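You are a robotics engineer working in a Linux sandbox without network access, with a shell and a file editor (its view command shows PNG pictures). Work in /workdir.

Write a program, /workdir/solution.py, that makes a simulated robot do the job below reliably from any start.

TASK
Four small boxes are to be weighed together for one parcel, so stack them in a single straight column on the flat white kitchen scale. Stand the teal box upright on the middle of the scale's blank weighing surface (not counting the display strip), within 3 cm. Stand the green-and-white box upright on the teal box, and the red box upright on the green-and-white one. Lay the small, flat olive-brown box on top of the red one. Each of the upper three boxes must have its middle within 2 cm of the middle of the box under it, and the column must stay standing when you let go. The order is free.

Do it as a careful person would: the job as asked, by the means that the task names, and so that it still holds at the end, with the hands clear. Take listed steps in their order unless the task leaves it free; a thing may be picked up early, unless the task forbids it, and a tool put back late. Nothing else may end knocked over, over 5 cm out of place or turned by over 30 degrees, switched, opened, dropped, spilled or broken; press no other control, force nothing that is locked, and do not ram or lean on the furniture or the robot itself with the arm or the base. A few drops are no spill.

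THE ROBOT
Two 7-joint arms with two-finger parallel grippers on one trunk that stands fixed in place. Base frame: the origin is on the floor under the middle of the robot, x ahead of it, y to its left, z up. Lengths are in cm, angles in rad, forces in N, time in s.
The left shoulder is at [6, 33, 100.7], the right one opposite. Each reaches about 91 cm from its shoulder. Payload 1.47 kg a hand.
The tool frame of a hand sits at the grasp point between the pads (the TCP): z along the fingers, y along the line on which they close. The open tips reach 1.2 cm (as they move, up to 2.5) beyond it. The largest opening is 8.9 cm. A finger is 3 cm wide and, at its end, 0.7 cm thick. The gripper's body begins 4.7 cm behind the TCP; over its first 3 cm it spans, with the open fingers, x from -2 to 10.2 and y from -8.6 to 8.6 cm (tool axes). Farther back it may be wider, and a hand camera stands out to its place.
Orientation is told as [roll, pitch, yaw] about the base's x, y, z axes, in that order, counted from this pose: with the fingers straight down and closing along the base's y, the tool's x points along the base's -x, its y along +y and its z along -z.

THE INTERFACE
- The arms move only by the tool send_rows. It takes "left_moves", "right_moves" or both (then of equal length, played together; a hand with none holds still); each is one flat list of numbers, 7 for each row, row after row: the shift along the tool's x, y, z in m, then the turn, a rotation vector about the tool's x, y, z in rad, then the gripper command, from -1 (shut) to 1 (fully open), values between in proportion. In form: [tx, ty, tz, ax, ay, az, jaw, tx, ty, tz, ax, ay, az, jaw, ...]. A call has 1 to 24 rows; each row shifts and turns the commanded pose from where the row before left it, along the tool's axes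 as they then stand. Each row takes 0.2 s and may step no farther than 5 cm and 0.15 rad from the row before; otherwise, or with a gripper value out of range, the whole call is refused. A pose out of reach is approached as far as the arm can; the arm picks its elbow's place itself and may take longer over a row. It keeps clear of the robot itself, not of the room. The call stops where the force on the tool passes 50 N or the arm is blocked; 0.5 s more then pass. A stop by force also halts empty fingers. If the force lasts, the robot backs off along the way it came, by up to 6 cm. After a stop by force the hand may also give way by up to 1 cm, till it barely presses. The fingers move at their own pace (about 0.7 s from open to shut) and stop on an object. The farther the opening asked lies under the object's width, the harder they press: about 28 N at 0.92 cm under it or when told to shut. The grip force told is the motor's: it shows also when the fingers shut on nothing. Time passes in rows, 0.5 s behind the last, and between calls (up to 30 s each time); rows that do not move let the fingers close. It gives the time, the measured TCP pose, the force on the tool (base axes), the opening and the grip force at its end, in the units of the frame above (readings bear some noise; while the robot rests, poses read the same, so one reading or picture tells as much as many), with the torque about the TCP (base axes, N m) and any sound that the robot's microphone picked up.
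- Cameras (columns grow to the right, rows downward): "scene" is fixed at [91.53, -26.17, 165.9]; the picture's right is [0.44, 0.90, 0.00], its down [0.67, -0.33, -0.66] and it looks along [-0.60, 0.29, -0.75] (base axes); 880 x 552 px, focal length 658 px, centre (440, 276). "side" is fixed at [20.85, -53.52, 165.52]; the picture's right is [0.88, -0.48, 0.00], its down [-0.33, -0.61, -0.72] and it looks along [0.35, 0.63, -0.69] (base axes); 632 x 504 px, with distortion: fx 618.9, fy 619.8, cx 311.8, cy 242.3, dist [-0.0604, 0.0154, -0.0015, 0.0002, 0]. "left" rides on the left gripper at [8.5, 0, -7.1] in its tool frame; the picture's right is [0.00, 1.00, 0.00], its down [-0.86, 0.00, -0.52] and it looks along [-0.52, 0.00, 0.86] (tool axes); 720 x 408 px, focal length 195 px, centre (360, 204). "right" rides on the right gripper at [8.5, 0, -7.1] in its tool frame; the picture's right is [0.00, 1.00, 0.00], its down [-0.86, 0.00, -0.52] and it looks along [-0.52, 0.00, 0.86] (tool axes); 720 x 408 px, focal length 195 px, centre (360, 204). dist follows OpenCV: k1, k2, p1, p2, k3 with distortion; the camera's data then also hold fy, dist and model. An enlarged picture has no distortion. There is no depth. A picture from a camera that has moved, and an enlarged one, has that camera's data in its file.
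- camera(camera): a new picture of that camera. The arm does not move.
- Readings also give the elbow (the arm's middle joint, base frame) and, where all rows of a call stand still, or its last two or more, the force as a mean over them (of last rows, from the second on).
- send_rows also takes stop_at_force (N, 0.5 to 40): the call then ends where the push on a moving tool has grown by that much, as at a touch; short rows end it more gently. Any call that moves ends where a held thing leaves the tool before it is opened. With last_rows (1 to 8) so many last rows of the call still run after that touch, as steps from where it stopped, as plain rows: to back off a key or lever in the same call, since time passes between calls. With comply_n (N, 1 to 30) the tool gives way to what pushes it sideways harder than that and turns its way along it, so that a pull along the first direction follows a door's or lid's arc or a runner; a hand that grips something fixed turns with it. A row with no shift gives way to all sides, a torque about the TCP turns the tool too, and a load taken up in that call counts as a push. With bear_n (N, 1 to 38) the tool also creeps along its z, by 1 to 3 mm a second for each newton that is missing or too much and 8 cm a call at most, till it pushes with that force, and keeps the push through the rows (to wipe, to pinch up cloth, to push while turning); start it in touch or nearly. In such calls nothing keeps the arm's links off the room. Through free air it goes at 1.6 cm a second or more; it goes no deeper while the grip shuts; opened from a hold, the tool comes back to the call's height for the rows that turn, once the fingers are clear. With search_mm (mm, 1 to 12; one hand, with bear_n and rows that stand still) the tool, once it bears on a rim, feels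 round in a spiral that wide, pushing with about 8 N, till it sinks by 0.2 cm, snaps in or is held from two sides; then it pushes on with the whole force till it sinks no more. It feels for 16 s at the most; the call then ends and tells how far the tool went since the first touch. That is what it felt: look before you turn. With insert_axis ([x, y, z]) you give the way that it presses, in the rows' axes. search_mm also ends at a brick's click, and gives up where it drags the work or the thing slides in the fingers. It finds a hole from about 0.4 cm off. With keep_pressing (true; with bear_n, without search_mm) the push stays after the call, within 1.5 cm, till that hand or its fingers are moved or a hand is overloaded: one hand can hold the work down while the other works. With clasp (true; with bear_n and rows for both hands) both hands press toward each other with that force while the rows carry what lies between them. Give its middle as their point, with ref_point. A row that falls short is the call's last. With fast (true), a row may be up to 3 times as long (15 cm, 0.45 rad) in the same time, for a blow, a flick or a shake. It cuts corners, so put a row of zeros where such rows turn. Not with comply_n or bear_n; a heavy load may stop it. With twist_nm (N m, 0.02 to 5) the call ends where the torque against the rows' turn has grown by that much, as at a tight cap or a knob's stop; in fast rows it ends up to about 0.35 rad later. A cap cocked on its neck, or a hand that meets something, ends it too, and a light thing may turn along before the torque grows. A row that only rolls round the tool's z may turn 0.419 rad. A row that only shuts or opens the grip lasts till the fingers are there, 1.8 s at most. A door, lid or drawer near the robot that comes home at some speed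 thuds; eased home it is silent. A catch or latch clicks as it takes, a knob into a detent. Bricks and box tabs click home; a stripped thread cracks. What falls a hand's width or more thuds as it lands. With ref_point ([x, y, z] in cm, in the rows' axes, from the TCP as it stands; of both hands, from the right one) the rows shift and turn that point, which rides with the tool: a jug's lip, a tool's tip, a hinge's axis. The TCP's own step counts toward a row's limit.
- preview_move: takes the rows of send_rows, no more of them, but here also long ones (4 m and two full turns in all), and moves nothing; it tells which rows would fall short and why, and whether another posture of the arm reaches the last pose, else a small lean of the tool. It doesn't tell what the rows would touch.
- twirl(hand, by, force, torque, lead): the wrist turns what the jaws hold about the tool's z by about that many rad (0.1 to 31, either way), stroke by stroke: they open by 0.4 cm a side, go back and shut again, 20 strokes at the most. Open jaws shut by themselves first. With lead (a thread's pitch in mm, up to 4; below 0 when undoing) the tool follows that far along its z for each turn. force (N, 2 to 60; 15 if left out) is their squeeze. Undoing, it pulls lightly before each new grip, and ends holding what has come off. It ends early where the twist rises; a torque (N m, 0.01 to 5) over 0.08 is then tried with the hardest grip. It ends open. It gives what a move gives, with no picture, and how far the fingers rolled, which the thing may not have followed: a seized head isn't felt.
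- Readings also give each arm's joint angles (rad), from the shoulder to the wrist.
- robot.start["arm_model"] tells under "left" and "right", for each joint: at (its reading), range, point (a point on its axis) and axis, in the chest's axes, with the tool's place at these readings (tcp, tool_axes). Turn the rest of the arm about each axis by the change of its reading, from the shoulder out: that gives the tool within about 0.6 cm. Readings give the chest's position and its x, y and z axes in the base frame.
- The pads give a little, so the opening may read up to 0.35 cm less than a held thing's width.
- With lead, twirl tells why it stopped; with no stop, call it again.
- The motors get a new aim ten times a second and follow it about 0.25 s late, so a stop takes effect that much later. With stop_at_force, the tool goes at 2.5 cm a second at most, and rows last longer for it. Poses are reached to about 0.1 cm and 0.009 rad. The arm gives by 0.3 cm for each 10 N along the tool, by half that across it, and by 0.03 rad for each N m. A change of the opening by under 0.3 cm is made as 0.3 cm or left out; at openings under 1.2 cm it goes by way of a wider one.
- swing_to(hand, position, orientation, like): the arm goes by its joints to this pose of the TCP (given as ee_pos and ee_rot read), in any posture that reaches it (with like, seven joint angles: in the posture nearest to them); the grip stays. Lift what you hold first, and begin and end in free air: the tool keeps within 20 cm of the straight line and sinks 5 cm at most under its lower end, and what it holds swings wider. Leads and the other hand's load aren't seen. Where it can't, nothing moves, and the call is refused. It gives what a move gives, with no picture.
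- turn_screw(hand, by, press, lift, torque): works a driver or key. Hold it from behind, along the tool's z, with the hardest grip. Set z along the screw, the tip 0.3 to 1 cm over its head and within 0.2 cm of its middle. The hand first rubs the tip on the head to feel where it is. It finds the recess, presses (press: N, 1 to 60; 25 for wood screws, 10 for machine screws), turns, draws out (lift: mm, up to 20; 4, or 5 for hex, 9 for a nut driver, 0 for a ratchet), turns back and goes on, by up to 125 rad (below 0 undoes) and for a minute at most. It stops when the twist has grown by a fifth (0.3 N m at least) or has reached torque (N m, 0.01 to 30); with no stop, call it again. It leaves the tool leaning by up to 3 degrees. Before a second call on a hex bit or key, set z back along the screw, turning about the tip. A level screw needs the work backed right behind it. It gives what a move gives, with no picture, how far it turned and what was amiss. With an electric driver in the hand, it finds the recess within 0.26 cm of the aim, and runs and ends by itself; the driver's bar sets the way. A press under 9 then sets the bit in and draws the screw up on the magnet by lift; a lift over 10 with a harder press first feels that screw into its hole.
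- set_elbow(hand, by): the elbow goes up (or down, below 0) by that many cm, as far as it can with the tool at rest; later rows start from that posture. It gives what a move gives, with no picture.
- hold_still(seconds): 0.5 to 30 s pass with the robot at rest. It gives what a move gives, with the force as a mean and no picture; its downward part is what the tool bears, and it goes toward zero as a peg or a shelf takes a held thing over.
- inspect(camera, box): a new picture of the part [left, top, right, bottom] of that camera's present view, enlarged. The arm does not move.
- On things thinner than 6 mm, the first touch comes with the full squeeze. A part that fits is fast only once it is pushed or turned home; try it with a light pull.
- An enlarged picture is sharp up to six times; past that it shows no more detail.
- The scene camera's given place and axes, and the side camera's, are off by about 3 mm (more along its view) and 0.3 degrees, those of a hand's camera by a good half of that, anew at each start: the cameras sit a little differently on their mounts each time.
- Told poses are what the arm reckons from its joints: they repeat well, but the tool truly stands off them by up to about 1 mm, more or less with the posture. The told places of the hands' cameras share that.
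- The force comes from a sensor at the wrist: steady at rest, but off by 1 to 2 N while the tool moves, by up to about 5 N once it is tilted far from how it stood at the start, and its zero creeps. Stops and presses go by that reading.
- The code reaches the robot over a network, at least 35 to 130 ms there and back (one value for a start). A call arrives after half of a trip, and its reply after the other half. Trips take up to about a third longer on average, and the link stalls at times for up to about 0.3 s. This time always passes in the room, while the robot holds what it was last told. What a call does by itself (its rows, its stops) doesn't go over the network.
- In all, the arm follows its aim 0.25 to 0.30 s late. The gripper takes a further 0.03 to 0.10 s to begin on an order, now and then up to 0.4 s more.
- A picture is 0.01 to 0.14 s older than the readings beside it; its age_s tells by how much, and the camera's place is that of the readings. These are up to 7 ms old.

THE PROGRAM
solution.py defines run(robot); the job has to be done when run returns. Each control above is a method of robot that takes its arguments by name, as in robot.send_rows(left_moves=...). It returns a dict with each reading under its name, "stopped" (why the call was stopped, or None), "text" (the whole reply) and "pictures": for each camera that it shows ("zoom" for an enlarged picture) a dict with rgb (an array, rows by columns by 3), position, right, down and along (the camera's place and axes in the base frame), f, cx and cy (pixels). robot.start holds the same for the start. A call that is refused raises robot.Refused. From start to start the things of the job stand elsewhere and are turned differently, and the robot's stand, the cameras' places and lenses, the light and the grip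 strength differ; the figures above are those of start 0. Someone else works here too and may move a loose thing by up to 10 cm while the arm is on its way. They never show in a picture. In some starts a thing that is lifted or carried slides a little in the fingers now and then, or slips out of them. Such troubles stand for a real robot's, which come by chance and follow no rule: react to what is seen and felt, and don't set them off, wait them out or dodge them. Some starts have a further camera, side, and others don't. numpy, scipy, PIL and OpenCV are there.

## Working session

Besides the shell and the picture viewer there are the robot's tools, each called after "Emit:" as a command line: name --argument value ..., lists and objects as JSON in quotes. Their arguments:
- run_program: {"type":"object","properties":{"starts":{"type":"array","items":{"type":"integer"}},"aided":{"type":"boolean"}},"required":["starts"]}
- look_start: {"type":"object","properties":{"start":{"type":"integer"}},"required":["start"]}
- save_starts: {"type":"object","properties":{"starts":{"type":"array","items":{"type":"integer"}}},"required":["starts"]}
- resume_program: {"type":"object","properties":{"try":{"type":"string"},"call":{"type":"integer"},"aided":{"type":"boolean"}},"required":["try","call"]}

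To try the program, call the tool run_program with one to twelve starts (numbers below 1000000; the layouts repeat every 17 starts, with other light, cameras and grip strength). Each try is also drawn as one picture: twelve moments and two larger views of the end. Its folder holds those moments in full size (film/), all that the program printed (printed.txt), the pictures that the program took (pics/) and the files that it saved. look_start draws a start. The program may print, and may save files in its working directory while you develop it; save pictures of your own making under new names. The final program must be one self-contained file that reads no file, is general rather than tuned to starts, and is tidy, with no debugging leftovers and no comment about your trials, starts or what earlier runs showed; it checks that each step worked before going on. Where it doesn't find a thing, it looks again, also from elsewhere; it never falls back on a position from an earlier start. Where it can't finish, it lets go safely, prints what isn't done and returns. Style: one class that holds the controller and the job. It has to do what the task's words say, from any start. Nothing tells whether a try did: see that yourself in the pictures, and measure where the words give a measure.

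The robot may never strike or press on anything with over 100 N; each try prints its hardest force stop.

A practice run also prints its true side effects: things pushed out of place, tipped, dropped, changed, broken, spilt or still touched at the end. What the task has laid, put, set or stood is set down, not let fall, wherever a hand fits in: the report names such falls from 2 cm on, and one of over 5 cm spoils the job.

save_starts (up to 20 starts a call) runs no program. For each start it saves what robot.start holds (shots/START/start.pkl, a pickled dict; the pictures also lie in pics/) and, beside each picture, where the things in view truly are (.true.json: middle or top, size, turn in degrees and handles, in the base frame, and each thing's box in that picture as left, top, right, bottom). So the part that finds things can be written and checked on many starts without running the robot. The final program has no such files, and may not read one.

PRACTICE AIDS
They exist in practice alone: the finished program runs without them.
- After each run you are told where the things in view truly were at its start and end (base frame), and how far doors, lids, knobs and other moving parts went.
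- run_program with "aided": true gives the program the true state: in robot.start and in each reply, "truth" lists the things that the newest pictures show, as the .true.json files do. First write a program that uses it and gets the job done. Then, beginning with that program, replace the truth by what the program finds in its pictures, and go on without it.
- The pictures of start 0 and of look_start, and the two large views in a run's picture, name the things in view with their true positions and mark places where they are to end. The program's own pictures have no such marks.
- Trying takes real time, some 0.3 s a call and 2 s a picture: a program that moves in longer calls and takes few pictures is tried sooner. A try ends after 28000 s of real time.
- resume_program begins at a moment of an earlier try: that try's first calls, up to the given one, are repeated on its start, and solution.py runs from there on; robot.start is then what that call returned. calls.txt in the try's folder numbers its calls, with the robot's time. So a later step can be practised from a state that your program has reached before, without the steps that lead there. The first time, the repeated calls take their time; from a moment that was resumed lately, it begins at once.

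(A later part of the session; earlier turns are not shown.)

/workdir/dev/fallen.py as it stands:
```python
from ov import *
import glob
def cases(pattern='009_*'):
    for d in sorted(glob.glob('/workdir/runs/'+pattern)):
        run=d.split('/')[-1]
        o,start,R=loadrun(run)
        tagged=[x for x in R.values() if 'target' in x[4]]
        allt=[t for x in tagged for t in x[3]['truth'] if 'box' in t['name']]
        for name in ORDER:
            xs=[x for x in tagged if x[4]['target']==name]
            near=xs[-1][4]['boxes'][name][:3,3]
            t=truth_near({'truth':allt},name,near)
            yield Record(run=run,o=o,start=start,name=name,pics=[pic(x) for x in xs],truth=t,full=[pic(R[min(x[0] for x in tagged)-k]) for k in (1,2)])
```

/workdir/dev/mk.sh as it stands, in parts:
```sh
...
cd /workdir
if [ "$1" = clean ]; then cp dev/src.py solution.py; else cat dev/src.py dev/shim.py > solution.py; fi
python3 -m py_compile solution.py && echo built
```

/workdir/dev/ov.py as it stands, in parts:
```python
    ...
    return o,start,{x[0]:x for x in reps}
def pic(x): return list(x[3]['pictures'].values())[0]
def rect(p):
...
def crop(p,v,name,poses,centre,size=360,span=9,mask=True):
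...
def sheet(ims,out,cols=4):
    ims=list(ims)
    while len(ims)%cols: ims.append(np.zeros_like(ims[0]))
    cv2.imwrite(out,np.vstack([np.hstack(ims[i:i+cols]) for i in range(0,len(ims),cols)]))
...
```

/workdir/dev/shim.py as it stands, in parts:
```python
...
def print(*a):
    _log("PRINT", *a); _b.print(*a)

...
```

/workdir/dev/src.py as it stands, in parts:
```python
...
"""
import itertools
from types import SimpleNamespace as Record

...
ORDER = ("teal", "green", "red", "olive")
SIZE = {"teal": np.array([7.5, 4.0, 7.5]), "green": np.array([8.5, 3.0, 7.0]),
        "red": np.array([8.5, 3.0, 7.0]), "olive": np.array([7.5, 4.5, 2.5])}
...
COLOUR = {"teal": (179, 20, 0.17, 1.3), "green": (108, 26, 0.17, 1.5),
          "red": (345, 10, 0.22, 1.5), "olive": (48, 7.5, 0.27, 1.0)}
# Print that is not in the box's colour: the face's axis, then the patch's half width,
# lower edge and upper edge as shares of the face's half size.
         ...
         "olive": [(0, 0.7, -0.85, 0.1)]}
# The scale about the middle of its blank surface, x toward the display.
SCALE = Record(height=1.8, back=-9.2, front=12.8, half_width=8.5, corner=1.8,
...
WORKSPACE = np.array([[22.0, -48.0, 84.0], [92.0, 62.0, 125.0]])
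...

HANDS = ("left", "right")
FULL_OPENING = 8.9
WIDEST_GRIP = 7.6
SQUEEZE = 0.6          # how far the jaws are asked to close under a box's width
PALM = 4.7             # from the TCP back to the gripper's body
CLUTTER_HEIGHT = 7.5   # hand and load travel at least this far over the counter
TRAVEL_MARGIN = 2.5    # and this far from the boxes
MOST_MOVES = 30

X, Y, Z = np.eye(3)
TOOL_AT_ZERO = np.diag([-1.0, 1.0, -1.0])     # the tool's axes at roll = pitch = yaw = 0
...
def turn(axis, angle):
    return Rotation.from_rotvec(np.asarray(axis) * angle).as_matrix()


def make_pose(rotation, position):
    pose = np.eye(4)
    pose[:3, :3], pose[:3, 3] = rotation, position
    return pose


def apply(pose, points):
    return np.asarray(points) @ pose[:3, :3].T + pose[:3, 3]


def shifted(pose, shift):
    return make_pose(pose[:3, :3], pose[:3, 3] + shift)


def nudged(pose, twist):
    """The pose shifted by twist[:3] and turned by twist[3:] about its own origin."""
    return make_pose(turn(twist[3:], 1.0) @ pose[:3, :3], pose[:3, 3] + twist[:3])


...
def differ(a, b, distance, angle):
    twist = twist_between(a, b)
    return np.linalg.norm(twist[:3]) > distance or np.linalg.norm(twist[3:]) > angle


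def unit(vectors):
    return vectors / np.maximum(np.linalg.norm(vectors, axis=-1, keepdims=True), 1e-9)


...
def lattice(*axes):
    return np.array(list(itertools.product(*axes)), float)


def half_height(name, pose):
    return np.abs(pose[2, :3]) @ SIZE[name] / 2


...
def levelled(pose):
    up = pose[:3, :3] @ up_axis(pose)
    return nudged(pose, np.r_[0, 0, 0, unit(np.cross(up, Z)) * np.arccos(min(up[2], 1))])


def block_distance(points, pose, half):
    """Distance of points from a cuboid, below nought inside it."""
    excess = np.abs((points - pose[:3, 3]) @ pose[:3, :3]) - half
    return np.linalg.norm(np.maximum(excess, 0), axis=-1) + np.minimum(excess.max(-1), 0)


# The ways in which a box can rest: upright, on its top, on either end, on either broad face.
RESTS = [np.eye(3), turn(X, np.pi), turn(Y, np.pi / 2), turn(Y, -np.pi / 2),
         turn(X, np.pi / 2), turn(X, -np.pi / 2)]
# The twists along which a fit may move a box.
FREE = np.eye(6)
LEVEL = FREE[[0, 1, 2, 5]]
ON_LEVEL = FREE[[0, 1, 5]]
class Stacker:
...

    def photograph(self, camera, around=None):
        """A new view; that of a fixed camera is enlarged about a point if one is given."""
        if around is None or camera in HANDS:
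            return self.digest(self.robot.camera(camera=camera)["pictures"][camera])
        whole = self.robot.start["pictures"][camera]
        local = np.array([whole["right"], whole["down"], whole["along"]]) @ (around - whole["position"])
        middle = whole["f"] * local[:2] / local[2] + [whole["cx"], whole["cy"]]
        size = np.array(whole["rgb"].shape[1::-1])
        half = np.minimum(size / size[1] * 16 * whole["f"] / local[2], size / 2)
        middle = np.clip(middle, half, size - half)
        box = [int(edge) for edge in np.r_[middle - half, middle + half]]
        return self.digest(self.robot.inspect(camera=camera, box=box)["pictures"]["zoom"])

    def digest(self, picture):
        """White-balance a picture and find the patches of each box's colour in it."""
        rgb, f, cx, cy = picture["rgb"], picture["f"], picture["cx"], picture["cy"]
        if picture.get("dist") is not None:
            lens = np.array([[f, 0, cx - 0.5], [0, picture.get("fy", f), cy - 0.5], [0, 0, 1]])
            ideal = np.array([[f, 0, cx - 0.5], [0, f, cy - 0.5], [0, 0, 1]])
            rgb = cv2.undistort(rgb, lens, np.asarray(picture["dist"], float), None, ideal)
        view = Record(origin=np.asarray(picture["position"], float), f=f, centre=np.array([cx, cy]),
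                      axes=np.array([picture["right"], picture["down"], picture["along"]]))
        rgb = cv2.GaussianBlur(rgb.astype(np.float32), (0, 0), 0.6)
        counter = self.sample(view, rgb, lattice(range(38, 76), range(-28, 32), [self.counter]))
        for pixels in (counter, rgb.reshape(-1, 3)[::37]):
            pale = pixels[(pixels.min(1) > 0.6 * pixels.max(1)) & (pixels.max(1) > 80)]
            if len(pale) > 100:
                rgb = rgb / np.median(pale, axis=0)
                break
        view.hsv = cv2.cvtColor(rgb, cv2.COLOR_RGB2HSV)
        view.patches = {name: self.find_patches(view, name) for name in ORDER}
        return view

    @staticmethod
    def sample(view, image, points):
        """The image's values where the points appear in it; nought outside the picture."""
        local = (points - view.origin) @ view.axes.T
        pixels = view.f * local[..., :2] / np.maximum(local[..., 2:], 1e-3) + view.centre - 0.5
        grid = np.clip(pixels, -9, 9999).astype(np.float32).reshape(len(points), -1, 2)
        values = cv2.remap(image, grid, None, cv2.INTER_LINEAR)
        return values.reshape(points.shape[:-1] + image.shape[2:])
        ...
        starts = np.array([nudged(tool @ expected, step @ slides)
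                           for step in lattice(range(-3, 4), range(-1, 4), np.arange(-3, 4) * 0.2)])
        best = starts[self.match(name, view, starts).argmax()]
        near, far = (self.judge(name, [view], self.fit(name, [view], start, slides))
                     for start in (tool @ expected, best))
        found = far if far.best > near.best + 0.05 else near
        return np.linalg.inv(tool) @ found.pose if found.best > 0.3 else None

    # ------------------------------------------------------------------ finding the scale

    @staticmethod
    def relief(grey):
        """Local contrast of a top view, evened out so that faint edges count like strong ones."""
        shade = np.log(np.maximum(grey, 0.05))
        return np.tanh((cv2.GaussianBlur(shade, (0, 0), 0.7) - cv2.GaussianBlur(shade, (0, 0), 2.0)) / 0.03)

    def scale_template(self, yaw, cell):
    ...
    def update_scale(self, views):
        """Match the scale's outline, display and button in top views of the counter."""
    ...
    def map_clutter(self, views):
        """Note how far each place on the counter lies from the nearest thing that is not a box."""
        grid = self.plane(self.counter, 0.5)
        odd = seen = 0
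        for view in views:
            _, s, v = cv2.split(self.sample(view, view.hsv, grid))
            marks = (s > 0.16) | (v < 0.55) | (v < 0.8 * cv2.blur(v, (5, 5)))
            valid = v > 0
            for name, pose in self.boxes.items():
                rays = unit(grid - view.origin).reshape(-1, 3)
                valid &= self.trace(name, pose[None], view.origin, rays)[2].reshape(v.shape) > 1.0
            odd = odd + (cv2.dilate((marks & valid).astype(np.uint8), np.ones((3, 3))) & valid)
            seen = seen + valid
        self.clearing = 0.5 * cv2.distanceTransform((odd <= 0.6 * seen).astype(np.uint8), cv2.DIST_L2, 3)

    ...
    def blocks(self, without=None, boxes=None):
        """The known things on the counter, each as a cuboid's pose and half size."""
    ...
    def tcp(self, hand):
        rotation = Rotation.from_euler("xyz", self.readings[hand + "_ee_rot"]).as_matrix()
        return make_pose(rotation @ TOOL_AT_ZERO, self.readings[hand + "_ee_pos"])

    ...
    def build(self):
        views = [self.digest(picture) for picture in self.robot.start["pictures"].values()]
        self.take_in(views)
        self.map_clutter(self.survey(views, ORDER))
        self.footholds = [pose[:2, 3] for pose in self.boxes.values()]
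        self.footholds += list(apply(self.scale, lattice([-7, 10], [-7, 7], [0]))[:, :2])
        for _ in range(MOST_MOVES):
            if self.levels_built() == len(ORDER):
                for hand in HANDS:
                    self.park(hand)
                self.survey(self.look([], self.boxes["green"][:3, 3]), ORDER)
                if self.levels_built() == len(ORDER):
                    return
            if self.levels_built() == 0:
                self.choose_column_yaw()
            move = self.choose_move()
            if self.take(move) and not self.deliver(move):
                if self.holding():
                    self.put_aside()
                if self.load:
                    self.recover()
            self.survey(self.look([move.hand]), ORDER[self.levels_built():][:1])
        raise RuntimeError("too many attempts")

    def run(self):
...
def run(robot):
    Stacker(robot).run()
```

View /workdir/dev/m0.png

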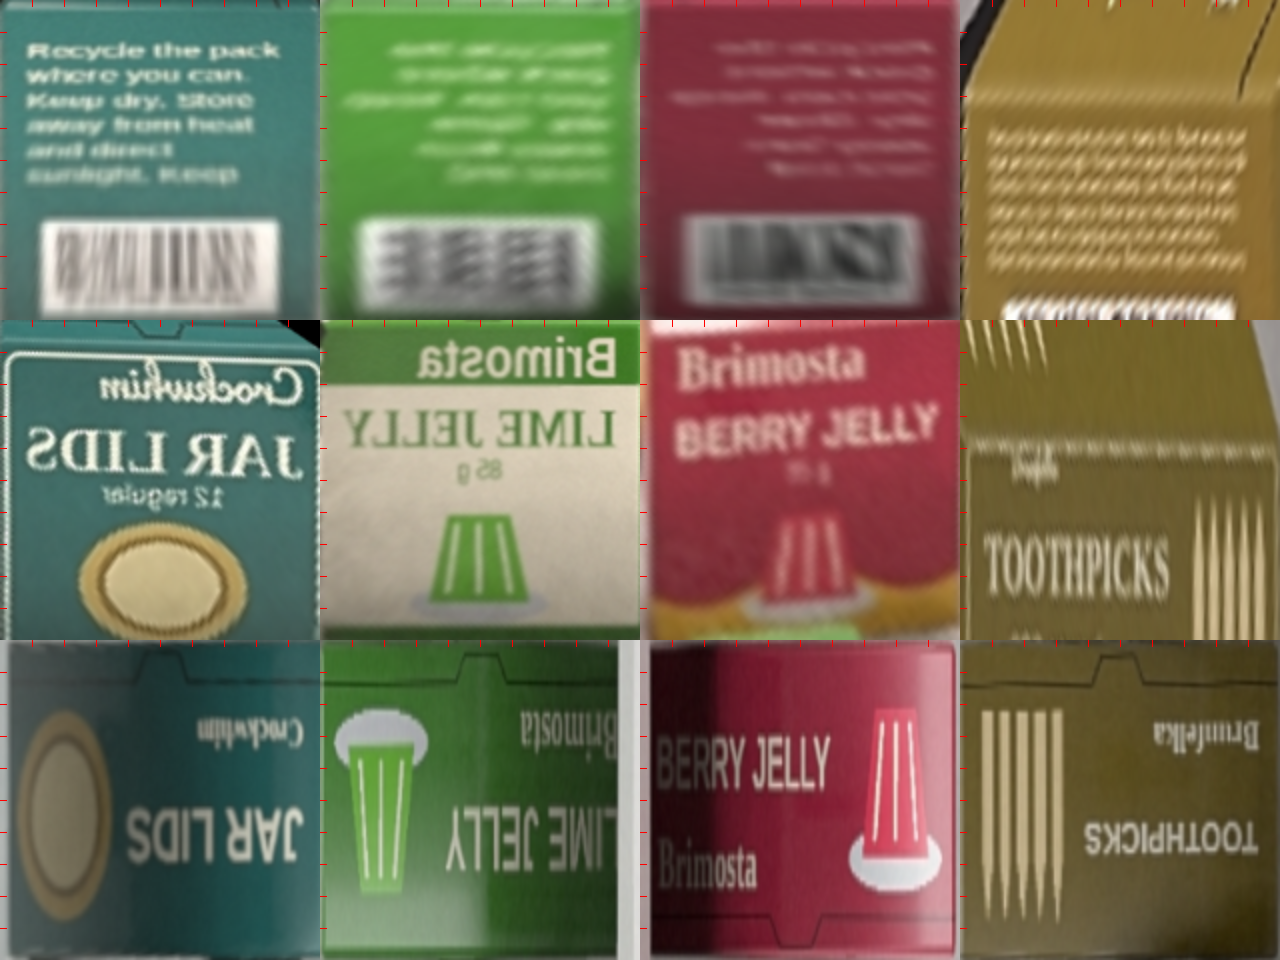

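```bash
cd /workdir && python3 - <<'EOF'
s=open('dev/src.py').read()
def sub(a,b,new):
    global s
    i=s.index(a); j=s.index(b,i); s=s[:i]+new+s[j:]
sub('# Print that is not','# The scale about','''# Print that is not in the box's colour: the face's axis; the print's half width, lower edge and
# upper edge as shares of the face's half size; how densely it covers the face there.
BARCODE, LID = (0, 0.75, -0.88, -0.32, 1.0), (2, 1.0, 0.0, 1.0, 0.15)
PRINT = {"teal": [BARCODE, LID, (1, 0.45, -0.8, -0.1, 1.0), (1, 0.85, 0.2, 0.85, 0.25)],
         "green": [BARCODE, LID, (1, 1.0, -0.9, 0.6, 0.85)],
         "red": [BARCODE, LID, (1, 1.0, -1.0, -0.68, 0.9), (1, 0.85, 0.2, 0.85, 0.2)],
         "olive": [BARCODE, LID]}
''')
s=s.replace('''HANDS = ("left", "right")
''','''HANDS = ("left", "right")
CAMERA = np.array([8.5, 0.0, -7.1])      # a hand camera's place in the tool's axes
SIGHT = np.array([-0.52, 0.0, 0.86])     # and the way it looks
OPEN_VIEW = 0.86       # the share of its picture that lies above the gripper's body
''')
sub('# The ways in which a box can rest','# The twists along','''def corners(name):
    return lattice(*[(-0.5, 0.5)] * 3) * SIZE[name]


def surface(name, cell, margin=0.0):
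    """Points spread over a box's faces, and by a margin beyond their edges, with each face's axis."""
    points, faces = [], []
    for axis, sign in itertools.product(range(3), (1, -1)):
        spans = [np.arange(cell / 2, half + margin, cell) for half in SIZE[name] / 2]
        spans = [np.r_[-span, span] for span in spans]
        spans[axis] = [sign * SIZE[name][axis] / 2]
        points.append(lattice(*spans))
        faces.append(np.full(len(points[-1]), axis))
    return np.concatenate(points), np.concatenate(faces)


def ink(name, points, faces):
    """How densely a box is printed over in other colours at points on its faces."""
    spots, density = points / SIZE[name] * 2, np.zeros(faces.shape)
    for axis, width, low, high, cover in PRINT[name]:
        across = np.abs(spots[..., 1 if axis == 0 else 0])
        density[(faces == axis) & (across < width) & (spots[..., 2] > low) & (spots[..., 2] < high + 1e-6)] = cover
    return density


# The ways in which a box can rest: upright, on its top, on either end, on either broad face;
# and those in which it can lean with one edge on the ground.
RESTS = [np.eye(3), turn(X, np.pi), turn(Y, np.pi / 2), turn(Y, -np.pi / 2), turn(X, np.pi / 2)]
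LEANS = [turn(axis, angle) @ base for axis, base, span in ((X, np.eye(3), 180), (Y, np.eye(3), 180), (Y, RESTS[4], 180))
         for angle in np.radians(np.arange(22.5, span, 22.5)) if angle != np.pi / 2]
''')
s=s.replace('''# The ways in which a box can rest: upright, on its top, on either end, on either broad face;
# and those in which it can lean with one edge on the ground.
RESTS = [np.eye(3), turn(X, np.pi), turn(Y, np.pi / 2), turn(Y, -np.pi / 2), turn(X, np.pi / 2)]
LEANS = [turn(axis, angle) @ base for axis, base, span in ((X, np.eye(3), 180), (Y, np.eye(3), 180), (Y, RESTS[4], 180))
         for angle in np.radians(np.arange(22.5, span, 22.5)) if angle != np.pi / 2]
''','''# The ways in which a box can rest: upright, on its top, on an end or on a broad face;
# and those in which it can lean with one edge on the ground.
RESTS = [np.eye(3), turn(X, np.pi), turn(Y, np.pi / 2), turn(X, np.pi / 2)]
LEANS = [turn(axis, np.radians(angle)) @ rest for axis, rest in ((X, RESTS[0]), (Y, RESTS[0]), (Y, RESTS[3]))
         for angle in (20, 45, 70, 110, 135, 160)]
''')
sub('    def photograph(self','    # ------------------------------------------------------------------ finding the scale','''    def photograph(self, camera, around=None):
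        """A new view; that of a fixed camera is enlarged about a point if one is given."""
        if around is None or camera in HANDS:
            return self.digest(camera, self.robot.camera(camera=camera)["pictures"][camera])
        whole = self.robot.start["pictures"][camera]
        local = np.array([whole["right"], whole["down"], whole["along"]]) @ (around - whole["position"])
        middle = whole["f"] * local[:2] / local[2] + [whole["cx"], whole["cy"]]
        size = np.array(whole["rgb"].shape[1::-1])
        half = np.minimum(size / size[1] * 18 * whole["f"] / local[2], size / 2)
        middle = np.clip(middle, half, size - half)
        box = [int(edge) for edge in np.r_[middle - half, middle + half]]
        return self.digest(camera, self.robot.inspect(camera=camera, box=box)["pictures"]["zoom"])

    def digest(self, camera, picture):
        """White-balance a picture and find the patches of each box's colour in it."""
        rgb, f, cx, cy = picture["rgb"], picture["f"], picture["cx"], picture["cy"]
        if picture.get("dist") is not None:
            lens = np.array([[f, 0, cx - 0.5], [0, picture.get("fy", f), cy - 0.5], [0, 0, 1]])
            ideal = np.array([[f, 0, cx - 0.5], [0, f, cy - 0.5], [0, 0, 1]])
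            rgb = cv2.undistort(rgb, lens, np.asarray(picture["dist"], float), None, ideal)
        if camera in HANDS:
            rgb = rgb[:int(OPEN_VIEW * len(rgb))]
        view = Record(camera=camera, origin=np.asarray(picture["position"], float), f=f, centre=np.array([cx, cy]),
                      axes=np.array([picture["right"], picture["down"], picture["along"]]))
        rgb = cv2.GaussianBlur(rgb.astype(np.float32), (0, 0), 0.6)
        counter = self.sample(view, rgb, lattice(range(38, 76), range(-28, 32), [self.counter]))
        for pixels in (counter, rgb.reshape(-1, 3)[::37]):
            pale = pixels[(pixels.min(1) > 0.6 * pixels.max(1)) & (pixels.max(1) > 80)]
            if len(pale) > 100:
                rgb = rgb / np.median(pale, axis=0)
                break
        view.hsv = cv2.cvtColor(rgb, cv2.COLOR_RGB2HSV)
        h, s, v = cv2.split(view.hsv)
        view.masks = {name: ((np.abs((h - hue + 180) % 360 - 180) < tolerance) & (s > saturation)
                             & (s * v > 0.07) & (v < brightness)).astype(np.uint8)
                      for name, (hue, tolerance, saturation, brightness) in COLOUR.items()}
        view.patches = {name: self.find_patches(view, name) for name in ORDER}
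        return view

    @staticmethod
    def sample(view, image, points, outside=0):
        """The image's values where the points appear in it."""
        local = (points - view.origin) @ view.axes.T
        pixels = view.f * local[..., :2] / np.maximum(local[..., 2:], 1e-3) + view.centre - 0.5
        grid = np.clip(pixels, -9, 9999).astype(np.float32).reshape(len(points), -1, 2)
        values = cv2.remap(image.astype(np.float32), grid, None, cv2.INTER_LINEAR, borderValue=outside)
        return values.reshape(points.shape[:-1] + image.shape[2:])

    @staticmethod
    def rays(view, pixels):
        return unit(np.c_[(pixels + 0.5 - view.centre) / view.f, np.ones(len(pixels))]) @ view.axes

    def find_patches(self, view, name):
        """Rays through the insides and the outlines of the largest patches of a box's colour.

        An outline is left out where the picture ends or another box may be in front."""
        mask = view.masks[name]
        others = sum(cv2.erode(view.masks[other], np.ones((3, 3))) for other in ORDER if other != name)
        others[[0, -1]] = others[:, [0, -1]] = 1
        hidden = cv2.dilate(others, np.ones((9, 9)))
        closed = cv2.morphologyEx(mask, cv2.MORPH_CLOSE, np.ones((3, 3), np.uint8))
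        contours = cv2.findContours(closed, cv2.RETR_EXTERNAL, cv2.CHAIN_APPROX_NONE)[0]
        patches = []
        for contour in sorted(contours, key=cv2.contourArea, reverse=True)[:8]:
            area = cv2.contourArea(contour)
            if area < 12:
                break
            stride = int(np.ceil(np.sqrt(area / 250)))
            filled = cv2.drawContours(np.zeros_like(mask), [contour], 0, 1, cv2.FILLED) & mask
            inside = self.rays(view, np.argwhere(filled[::stride, ::stride])[:, ::-1] * stride)
            outline = contour[::stride, 0]
            outline = self.rays(view, outline[hidden[outline[:, 1], outline[:, 0]] == 0])
            if len(inside):
                patches.append(Record(inside=inside, weight=(stride / view.f) ** 2 * (inside @ view.axes[2]) ** 3,
                                      outline=outline, spacing=np.full(len(outline), stride / view.f)))
        return patches

    # ------------------------------------------------------------------ finding the boxes

    @staticmethod
    def trace(name, poses, origin, rays):
        """For each pose: the eye and the rays in the box's axes, and how far each ray
        passes outside the box's silhouette (below nought: inside)."""
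        half = SIZE[name] / 2
        eye = (origin - poses[:, :3, 3])[:, None] @ poses[:, :3, :3]
        local = rays @ poses[:, :3, :3]
        reach = (np.abs(local[..., [1, 2, 0]]) * half[[2, 0, 1]]
                 + np.abs(local[..., [2, 0, 1]]) * half[[1, 2, 0]])
        gaps = (np.abs(np.cross(eye, local)) - reach) / np.sqrt(np.maximum(1 - local ** 2, 1e-6))
        return eye, local, gaps.max(-1)

    def gaps(self, name, pose, view, rays):
        return self.trace(name, pose[None], view.origin, rays)[2][0]

    @staticmethod
    def solid_angles(eyes, points, faces):
        """How large a unit of area looks at points on a box's faces, from eyes in its axes."""
        sights, rows = eyes - points, np.arange(len(points))
        facing = sights[..., rows, faces] * np.sign(points[rows, faces])
        return np.maximum(facing, 0) / np.linalg.norm(sights, axis=-1) ** 3

    def match(self, name, view, poses):
        """How well a box at each pose accounts for its colour in the view, from 0 to 1."""
        patches = view.patches[name]
        if not patches:
            return np.zeros(len(poses))
        weight = np.concatenate([patch.weight for patch in patches])
        eye, local, gaps = self.trace(name, poses, view.origin,
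                                      np.concatenate([patch.inside for patch in patches]))
        local = np.where(np.abs(local) < 1e-6, 1e-6, local)
        entry = (-np.sign(local) * SIZE[name] / 2 - eye) / local
        plausible = np.where(ink(name, eye + entry.max(-1, keepdims=True) * local, entry.argmax(-1)) > 0.5, 0.4, 1)
        points, faces = surface(name, 0.5)
        expected = 0.25 * self.solid_angles(eye, points[::3], faces[::3]) @ (3 - 3 * ink(name, points, faces)[::3])
        slack = 0.1 + 0.006 * np.linalg.norm(eye, axis=2)
        found = (np.clip(1 - gaps / slack, 0, 1) * plausible) @ weight
        return found / (np.maximum(expected, found) + (gaps < 2.0) @ weight - found + 1e-9)

    def fit(self, name, views, pose, freedom):
        """Move a pose along the given twists till the box's silhouette follows the outlines.

        Outlines inside the silhouette (print, glare, something in front) count for little, as do
        views in which the box is half hidden. Every camera may stand a little off its told place."""
        seen = []
        for view in views:
            near = [patch for patch in view.patches[name]
                    if len(patch.outline) and np.mean(self.gaps(name, pose, view, patch.inside) < 1.5) > 0.3]
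            if near:
                distance = np.linalg.norm(view.origin - pose[:3, 3])
                seen.append(Record(view=view, distance=distance, pixel=distance / view.f,
                                   outline=np.concatenate([patch.outline for patch in near]),
                                   length=np.concatenate([patch.spacing for patch in near]) * distance))
        if not seen:
            return pose
        count = len(freedom)
        state = np.zeros(count + 3 * len(seen))
        for width in (1.2, 0.8, 0.5, 0.3, 0.15, 0.08):
            trust = np.array([self.match(name, s.view, nudged(pose, state[:count] @ freedom)[None])[0] for s in seen])
            trust = ((trust + 0.01) / (trust.max() + 0.01)) ** 3
            stiffness = np.r_[np.where(np.abs(freedom[:, :3]).any(1), 0.2, 8.0),
                              np.repeat(trust / [(0.15 + 0.005 * s.distance) ** 2 for s in seen], 3)]
            for _ in range(4):
                normal, slope = np.diag(stiffness), stiffness * state
                now = nudged(pose, state[:count] @ freedom)
                probes = np.array([now] + [nudged(now, 0.01 * twist) for twist in FREE])
                for k, s in enumerate(seen):
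                    own = slice(count + 3 * k, count + 3 * k + 3)
                    gaps = self.trace(name, probes, s.view.origin + state[own], s.outline)[2] + INSET * s.pixel
                    change = (gaps[1:] - gaps[0]).T / 0.01
                    jacobian = np.zeros((len(s.outline), len(state)))
                    jacobian[:, :count], jacobian[:, own] = change @ freedom.T, -change[:, :3]
                    scale = max(width, 1.5 * s.pixel) * np.where(gaps[0] > 0, 2.0, 1.0)
                    weight = trust[k] * s.length / (1 + (gaps[0] / scale) ** 2) ** 2 / (0.05 + s.pixel) ** 2
                    normal += jacobian.T @ (jacobian * weight[:, None])
                    slope += jacobian.T @ (weight * gaps[0])
                state -= np.linalg.solve(normal, slope)
        return nudged(pose, state[:count] @ freedom)

    def judge(self, name, views, pose):
        """A pose with its match in each view, the best of them, and their sum by the views' sharpness."""
        matches = np.array([self.match(name, view, pose[None])[0] for view in views])
        sharpness = [min(view.f / np.linalg.norm(view.origin - pose[:3, 3]) / 12, 1) for view in views]
        return Record(pose=pose, matches=matches, best=matches.max(), total=matches ** 2 @ sharpness)

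    def seeds(self, name, views):
        """Places in the workspace at which the views agree on a patch of the box's colour."""
        sights = [(k, view.origin, unit(patch.weight @ patch.inside), patch.weight.sum())
                  for k, view in enumerate(views) for patch in view.patches[name][:4]]
        places = [origin + ray * (z - origin[2]) / ray[2] for _, origin, ray, _ in sights
                  for z in np.arange(*WORKSPACE[:, 2]) if ray[2] < -0.05 and z < origin[2]]
        places = np.array([p for p in places if (p >= WORKSPACE[0]).all() and (p <= WORKSPACE[1]).all()])
        if not len(places):
            return []
        votes = np.zeros((len(views), len(places)))
        for k, origin, ray, angle in sights:
            area = angle * ((places - origin) ** 2).sum(1)
            miss = np.linalg.norm(np.cross(places - origin, ray), axis=1)
            votes[k] = np.maximum(votes[k], np.minimum(area / 25, 1) * np.exp(-(miss / 3) ** 2))
        votes, chosen = votes.sum(0) - 0.003 * np.abs(places[:, 2] - self.counter - 3), []
        while len(chosen) < 3 and votes.max() > 0.3:
            chosen.append(places[votes.argmax()])
            votes[np.linalg.norm(places - chosen[-1], axis=1) < 5] = 0
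        return chosen

    def grounded(self, name, pose):
        """A level box, moved up or down onto the nearest thing that it could rest on."""
        heights = [self.counter] + [at[2, 3] + np.abs(at[2, :3]) @ half for at, half in self.blocks(without=name)
                                    if block_distance(np.r_[pose[:2, 3], at[2, 3]], at, half) < 0.5]
        drops = np.array(heights) + half_height(name, pose) - pose[2, 3]
        return shifted(pose, drops[np.abs(drops).argmin()] * Z)

    def settle(self, name, views, pose):
        """Fit a level box, and put it down on what lies just under it."""
        pose = self.fit(name, views, pose, LEVEL)
        down = self.grounded(name, pose)
        if self.counter_weight and down[2, 3] > pose[2, 3] - 1.0:
            return self.fit(name, views, down, ON_LEVEL)
        return pose

    def guesses(self, name, views, places, attitudes, count):
        """The best of the rough poses about the places, one for each place and attitude."""
        options = []
        for place, attitude in itertools.product(places, attitudes):
            poses = np.array([make_pose(turn(Z, yaw) @ attitude, place - drop * Z)
                              for yaw in np.arange(0, 2 * np.pi, np.pi / 8) for drop in (0, 1.5)])
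            scores = sum(self.match(name, view, poses) ** 2 for view in views)
            options.append((scores.max(), poses[scores.argmax()]))
        return [pose for _, pose in sorted(options, key=lambda option: -option[0])[:count]]

    def search(self, name, views, rests=RESTS):
        """Look for a box anywhere in the workspace, resting on any of its faces."""
        found = [self.judge(name, views, self.settle(name, views, pose))
                 for pose in self.guesses(name, views, self.seeds(name, views), rests, 5)]
        return max(found, key=lambda f: f.total * (1.25 if f.pose[2, 2] > 0.9 else 1), default=None)

    def search_fallen(self, name, views):
        """Find a box that may lie or lean in any way, in close views from several sides."""
        rough = self.search(name, views)
        if rough is None:
            return None
        starts = self.guesses(name, views, [rough.pose[:3, 3] + 0.7 * Z], RESTS + LEANS, 10) + [rough.pose]
        loose = max((self.judge(name, views, self.fit(name, views, pose, FREE)) for pose in starts),
                    key=lambda found: found.total)
        pose = self.fit(name, views, self.read_print(name, views, loose.pose), FREE)
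        if not differ(pose, levelled(pose), 1.0, 0.1):
            pose = self.settle(name, views, levelled(pose))
        return self.judge(name, views, pose)

    def read_print(self, name, views, pose):
        """Of the poses in which a box fills about the same room, the one that its print speaks for."""
        points, faces = surface(name, 0.25)
        misfit, poses = [], []
        for quarters in range(0, 4, 1 if SIZE[name][0] == SIZE[name][2] else 2):
            poses.append(pose @ make_pose(turn(Y, quarters * np.pi / 2), 0))
            spots, error, area = apply(poses[-1], points), 0.0, 1e-9
            for view in views:
                colour = self.sample(view, view.masks[name], spots, outside=-9)
                weight = self.solid_angles(apply(np.linalg.inv(poses[-1]), view.origin), points, faces) * view.f ** 2
                weight *= (colour >= 0) * self.match(name, view, np.array([pose]))[0] ** 2
                error, area = error + weight @ (1 - colour - ink(name, points, faces)) ** 2, area + weight.sum()
            misfit.append(error / area - 0.005 * poses[-1][2, 2])
        self.misfit = misfit
        return poses[int(np.argmin(misfit))]

    def has_moved(self, name, views, kept, found):
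        """Whether a view shows a box clearly elsewhere, by more than its camera may be off."""
        for view, gain in zip(views, found.matches - kept.matches):
            shift = self.gaps(name, kept.pose, view, unit(apply(found.pose, corners(name)) - view.origin)).max()
            if gain > 0.12 and shift > 0.35 + 0.013 * np.linalg.norm(view.origin - kept.pose[:3, 3]):
                return found.total > 1.2 * kept.total and found.best > 0.33
        return False

    def update_box(self, name, views):
        """Look for a box afresh, and take over its new pose if it has been moved."""
        found = self.search(name, views)
        kept = self.judge(name, views, self.boxes[name]) if name in self.boxes else None
        if found and (self.has_moved(name, views, kept, found) if kept else found.best > 0.45):
            self.boxes[name] = found.pose
            self.unseen.discard(name)
            if found.pose[2, 2] < 0.9 or found.best < 0.5:
                self.unsettled.add(name)
        elif kept and kept.best > 0.15:
            self.unseen.discard(name)
        else:
            self.unseen.add(name)

    def memorise_load(self, view):
        """Note where the held box shows its colour, to tell later how it has slid."""
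        load = self.load
        pose = self.tcp(load.hand) @ load.pose
        points, faces = surface(load.name, 0.15, margin=0.45)
        weight = self.solid_angles(apply(np.linalg.inv(pose), view.origin), points, faces)
        colour = self.sample(view, view.masks[load.name], apply(pose, points), outside=-9)
        keep = np.flatnonzero((weight > 0) & (colour >= 0))
        keep = keep[::len(keep) // 1200 + 1]
        load.looks = Record(points=points[keep], colour=colour[keep], weight=weight[keep] / weight[keep].sum())

    def track_load(self, view):
        """Find where the held box now lies between the fingers, by its looks."""
        load, looks = self.load, self.load.looks
        mask = cv2.GaussianBlur(view.masks[load.name].astype(np.float32), (0, 0), 1.0)
        steps = lattice(np.arange(-10, 11), np.arange(-2, 13), np.arange(-3, 4))
        best = np.zeros(3)
        for size in (1, 0.4, 0.2, 0.1):
            slides = best + steps * size * [0.35, 0.35, 0.08]
            poses = np.array([self.tcp(load.hand) @ nudged(load.pose, np.array([x, 0, z, 0, tilt, 0]))
                              for x, z, tilt in slides])
            colour = self.sample(view, mask, looks.points @ poses[:, :3, :3].transpose(0, 2, 1) + poses[:, None, :3, 3], -9)
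            costs = (np.where(colour < 0, 0.2, np.abs(colour - looks.colour)) @ looks.weight
                     + np.abs(slides) @ [0.003, 0.003, 0.03])
            best, steps = slides[costs.argmin()], lattice(*[range(-3, 4)] * 3)
        self.track_cost = costs.min()
        return nudged(load.pose, np.array([best[0], 0, best[1], 0, best[2], 0]))

''')
s=s.replace('MOST_MOVES = 30\n','MOST_MOVES = 30\nINSET = 0.5\n')
s=s.replace('import itertools\n','import functools\nimport itertools\n').replace('def surface(name','@functools.cache\ndef surface(name')
s=s.replace('''[self.digest(picture) for picture in self.robot.start["pictures"].values()]''','''[self.digest(*shown) for shown in self.robot.start["pictures"].items()]''')
s=s.replace('''                valid &= self.trace(name, pose[None], view.origin, rays)[2].reshape(v.shape) > 1.0''','''                valid &= self.gaps(name, pose, view, rays).reshape(v.shape) > 1.0''')
open('dev/src.py','w').write(s)
o=open('dev/ov.py').read()
o+='''
def cam(p):
    return 'left' if p['rgb'].shape[0]==408 else 'scene'
def dig(o,p): return o.digest(cam(p),p)
def yaw(p): return np.degrees(np.arctan2(p[1,0],p[0,0]))
'''
open('dev/ov.py','w').write(o)
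EOF
cat > dev/t_fall.py <<'EOF'
import sys,time; sys.path.insert(0,'/workdir/dev')
from fallen import *
ims=[];bad=0
for c in cases(*sys.argv[1:]):
    o=c.o; 
    if o.scale is None: o.update_scale([dig(o,p) for p in c.start['pictures'].values()])
    views=[dig(o,p) for p in c.pics]; t=time.time()
    f=o.search_fallen(c.name,views)
    if f is None: print(c.run,c.name,'NONE'); continue
    e=f.pose[:3,3]-c.truth['centre']; tilt=np.degrees(np.arccos(f.pose[2,2]))
    flag=np.linalg.norm(e)>0.7 or abs(tilt-c.truth['tilt'])>6
    print(c.run[-3:],f'{c.name:6}',e,f"tilt {tilt:.0f}/{c.truth['tilt']}",f.matches,np.array(o.misfit)*10,f'{time.time()-t:.1f}s','<<<<' if flag else '')
    im=crop(c.pics[0],views[0],c.name,[(f.pose,(0,255,255))],f.pose[:3,3],size=200,span=7.5,mask=False); cv2.putText(im,c.run[-3:],(2,14),0,0.5,(0,0,255),1); ims.append(im)
sheet(ims,'/workdir/dev/m0.png',8)
EOF
python3 dev/t_fall.py
```

```text
101 teal   [ 0.06 -0.05  0.05] tilt 0/0 [0.65 0.81 0.64 0.73] [2.93 4.36 4.29 3.59] 0.6s 
101 green  [ 0.06  0.06 -0.11] tilt 22/22 [0.74 0.69 0.97 0.93] [1.77 2.61] 0.6s 
101 red    [ 7.16  4.39 -3.4 ] tilt 90/22 [0.73 0.92 0.78 0.9 ] [1.91 3.31] 0.6s <<<<
101 olive  [-0.11 -0.05 -0.19] tilt 16/0 [0.83 0.98 0.99 0.98] [2.34 3.05] 0.6s <<<<
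102 teal   [-0.17 -0.15  0.  ] tilt 90/90 [0.96 0.86 0.81 0.93] [1.55 3.34 3.02 3.33] 0.6s 
102 green  [ 4.46  1.86 10.42] tilt 83/90 [0.47 0.03 0.2  0.07] [4.07 3.78] 1.1s <<<<
102 red    [ 0.12 -0.07  0.  ] tilt 0/0 [0.98 0.96 0.98 0.85] [1.73 2.73] 0.6s 
102 olive  [ 0.13 -0.32  0.62] tilt 45/0 [0.99 0.99 0.97 1.  ] [1.81 2.38] 0.6s <<<<
103 teal   [ 0.14  0.38 -0.86] tilt 17/16 [0.69 0.95 0.51 0.92] [2.7  4.24 4.34 3.18] 0.7s <<<<
103 green  [-0.02 -0.05  0.  ] tilt 0/0 [0.7  0.94 0.83 0.99] [1.64 2.98] 0.8s 
103 red    [-0.06 -0.02  0.  ] tilt 90/90 [0.88 0.85 0.86 0.83] [1.8  3.23] 0.7s 
103 olive  [-0.05 -0.12  0.21] tilt 14/0 [0.9  0.95 0.99 0.94] [2.39 3.28] 0.5s <<<<
104 teal   [-0.04  0.06  0.  ] tilt 90/90 [0.88 0.78 0.63 0.81] [2.63 4.07 3.82 4.08] 0.7s 
104 green  [ 0.06 -0.07  0.  ] tilt 90/90 [0.68 0.5  0.69 0.14] [1.5  2.71] 1.0s 
104 red    [ 0.02 -0.36  0.  ] tilt 0/0 [0.95 0.86 0.99 1.  ] [1.77 2.55] 0.6s 
104 olive  [-0.19  0.09 -0.33] tilt 18/16 [1.   0.99 1.   0.99] [1.54 2.21] 0.5s 
105 teal   [-0.24  0.19 -0.9 ] tilt 90/90 [0.84 0.77 0.79 0.38] [3.04 4.31 4.49 4.17] 0.5s <<<<
105 green  [-0.07 -0.05 -0.07] tilt 0/0 [0.8  0.89 1.   0.87] [1.52 2.1 ] 0.8s 
105 red    [-0.27 -0.08  0.3 ] tilt 75/90 [0.86 0.97 0.89 0.78] [1.49 3.02] 0.6s <<<<
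105 olive  [1.1  1.54 2.43] tilt 64/0 [0.04 0.6  0.02 0.27] [4.13 3.85] 0.6s <<<<
106 teal   [ 0.82  0.29 -0.8 ] tilt 21/14 [0.71 0.69 0.52 0.96] [3.28 3.99 4.15 4.49] 0.5s <<<<
106 green  [-0.01 -0.06  0.  ] tilt 90/90 [0.56 0.75 0.6  0.12] [1.53 3.1 ] 1.2s 
106 red    [-0.2  -0.33  0.  ] tilt 90/90 [0.88 0.92 0.8  0.79] [1.34 3.24] 0.7s 
106 olive  [0.13 0.06 0.05] tilt 90/90 [0.99 1.   0.91 1.  ] [1.68 1.65] 0.7s 
107 teal   [-0.01 -0.06  0.05] tilt 0/0 [0.79 0.87 0.82 0.73] [2.48 2.98 3.96 3.94] 0.6s 
107 green  [ 0.01 -0.05  0.  ] tilt 0/0 [0.75 0.79 1.   1.  ] [1.4  2.09] 1.0s 
107 red    [-0.44  0.25 -0.25] tilt 6/0 [0.98 0.77 0.97 0.82] [1.48 2.53] 0.6s 
107 olive  [-0.19 -0.22  0.63] tilt 48/0 [0.98 0.2  0.91 0.98] [2.24 2.81] 0.6s <<<<
108 teal   [ 0.15 -0.06  0.  ] tilt 90/90 [0.91 0.99 0.83 0.65] [2.06 3.37 3.78 3.41] 0.7s 
108 green  [-0.01 -0.13  0.  ] tilt 0/0 [0.98 0.91 0.99 0.99] [1.   2.08] 0.8s 
108 red    [ 0.   -0.18 -0.  ] tilt 7/0 [0.89 0.97 0.83 0.95] [1.38 2.7 ] 0.5s <<<<
108 olive  [-0.34  0.16  0.3 ] tilt 32/0 [0.97 0.92 1.   1.  ] [2.23 2.82] 0.8s <<<<
109 teal   [ 0.82 -0.37  0.11] tilt 22/105 [0.64 0.6  0.53 0.48] [3.34 3.96 4.82 4.42] 0.6s <<<<
109 green  [-0.2   0.11 -0.34] tilt 105/105 [0.64 0.61 0.58 0.64] [2.47 2.68] 1.0s 
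109 red    [-0.01  0.08  0.  ] tilt 90/90 [0.96 0.89 0.98 0.87] [1.36 2.79] 0.7s 
109 olive  [-0.12  0.2  -0.57] tilt 17/15 [0.9  0.91 0.89 0.9 ] [1.7  2.36] 0.5s 
110 teal   [0.   0.18 0.  ] tilt 90/90 [0.69 0.99 0.66 0.96] [2.14 3.91 3.46 3.86] 0.7s 
110 green  [-0.04 -0.05  0.  ] tilt 90/90 [0.81 0.67 0.58 0.59] [1.7  2.51] 1.2s 
110 red    [-0.12  0.11  0.05] tilt 90/90 [0.87 0.81 0.84 0.88] [1.67 3.28] 0.7s 
110 olive  [0.1  0.18 0.27] tilt 44/0 [0.97 0.91 1.   0.95] [2.15 2.83] 0.6s <<<<
111 teal   [2.48 2.8  4.88] tilt 43/90 [0.29 0.63 0.05 0.35] [4.4  4.74 5.43 5.04] 0.6s <<<<
111 green  [ 0.02 -0.12  0.  ] tilt 90/90 [0.47 0.35 0.5  0.49] [2.47 3.13] 1.2s 
111 red    [ 0.12 -0.15 -0.  ] tilt 97/96 [0.7  0.8  0.52 0.96] [1.63 3.6 ] 0.6s 
111 olive  [0.36 0.05 0.43] tilt 32/0 [0.94 0.93 0.92 0.7 ] [2.18 2.9 ] 0.6s <<<<
112 teal   [-0.06 -0.23 -0.32] tilt 91/90 [0.55 0.98 0.69 0.6 ] [2.6  3.54 4.06 3.54] 0.6s 
112 green  [ 0.14 -0.11  0.03] tilt 45/45 [0.64 0.95 0.99 0.78] [1.38 2.53] 0.6s 
112 red    [-0.02 -0.07  0.27] tilt 75/90 [0.79 0.96 0.89 0.78] [1.77 2.99] 0.7s <<<<
112 olive  [-0.13 -0.08  0.32] tilt 38/0 [0.93 0.56 0.71 0.99] [2.85 3.6 ] 0.6s <<<<
```

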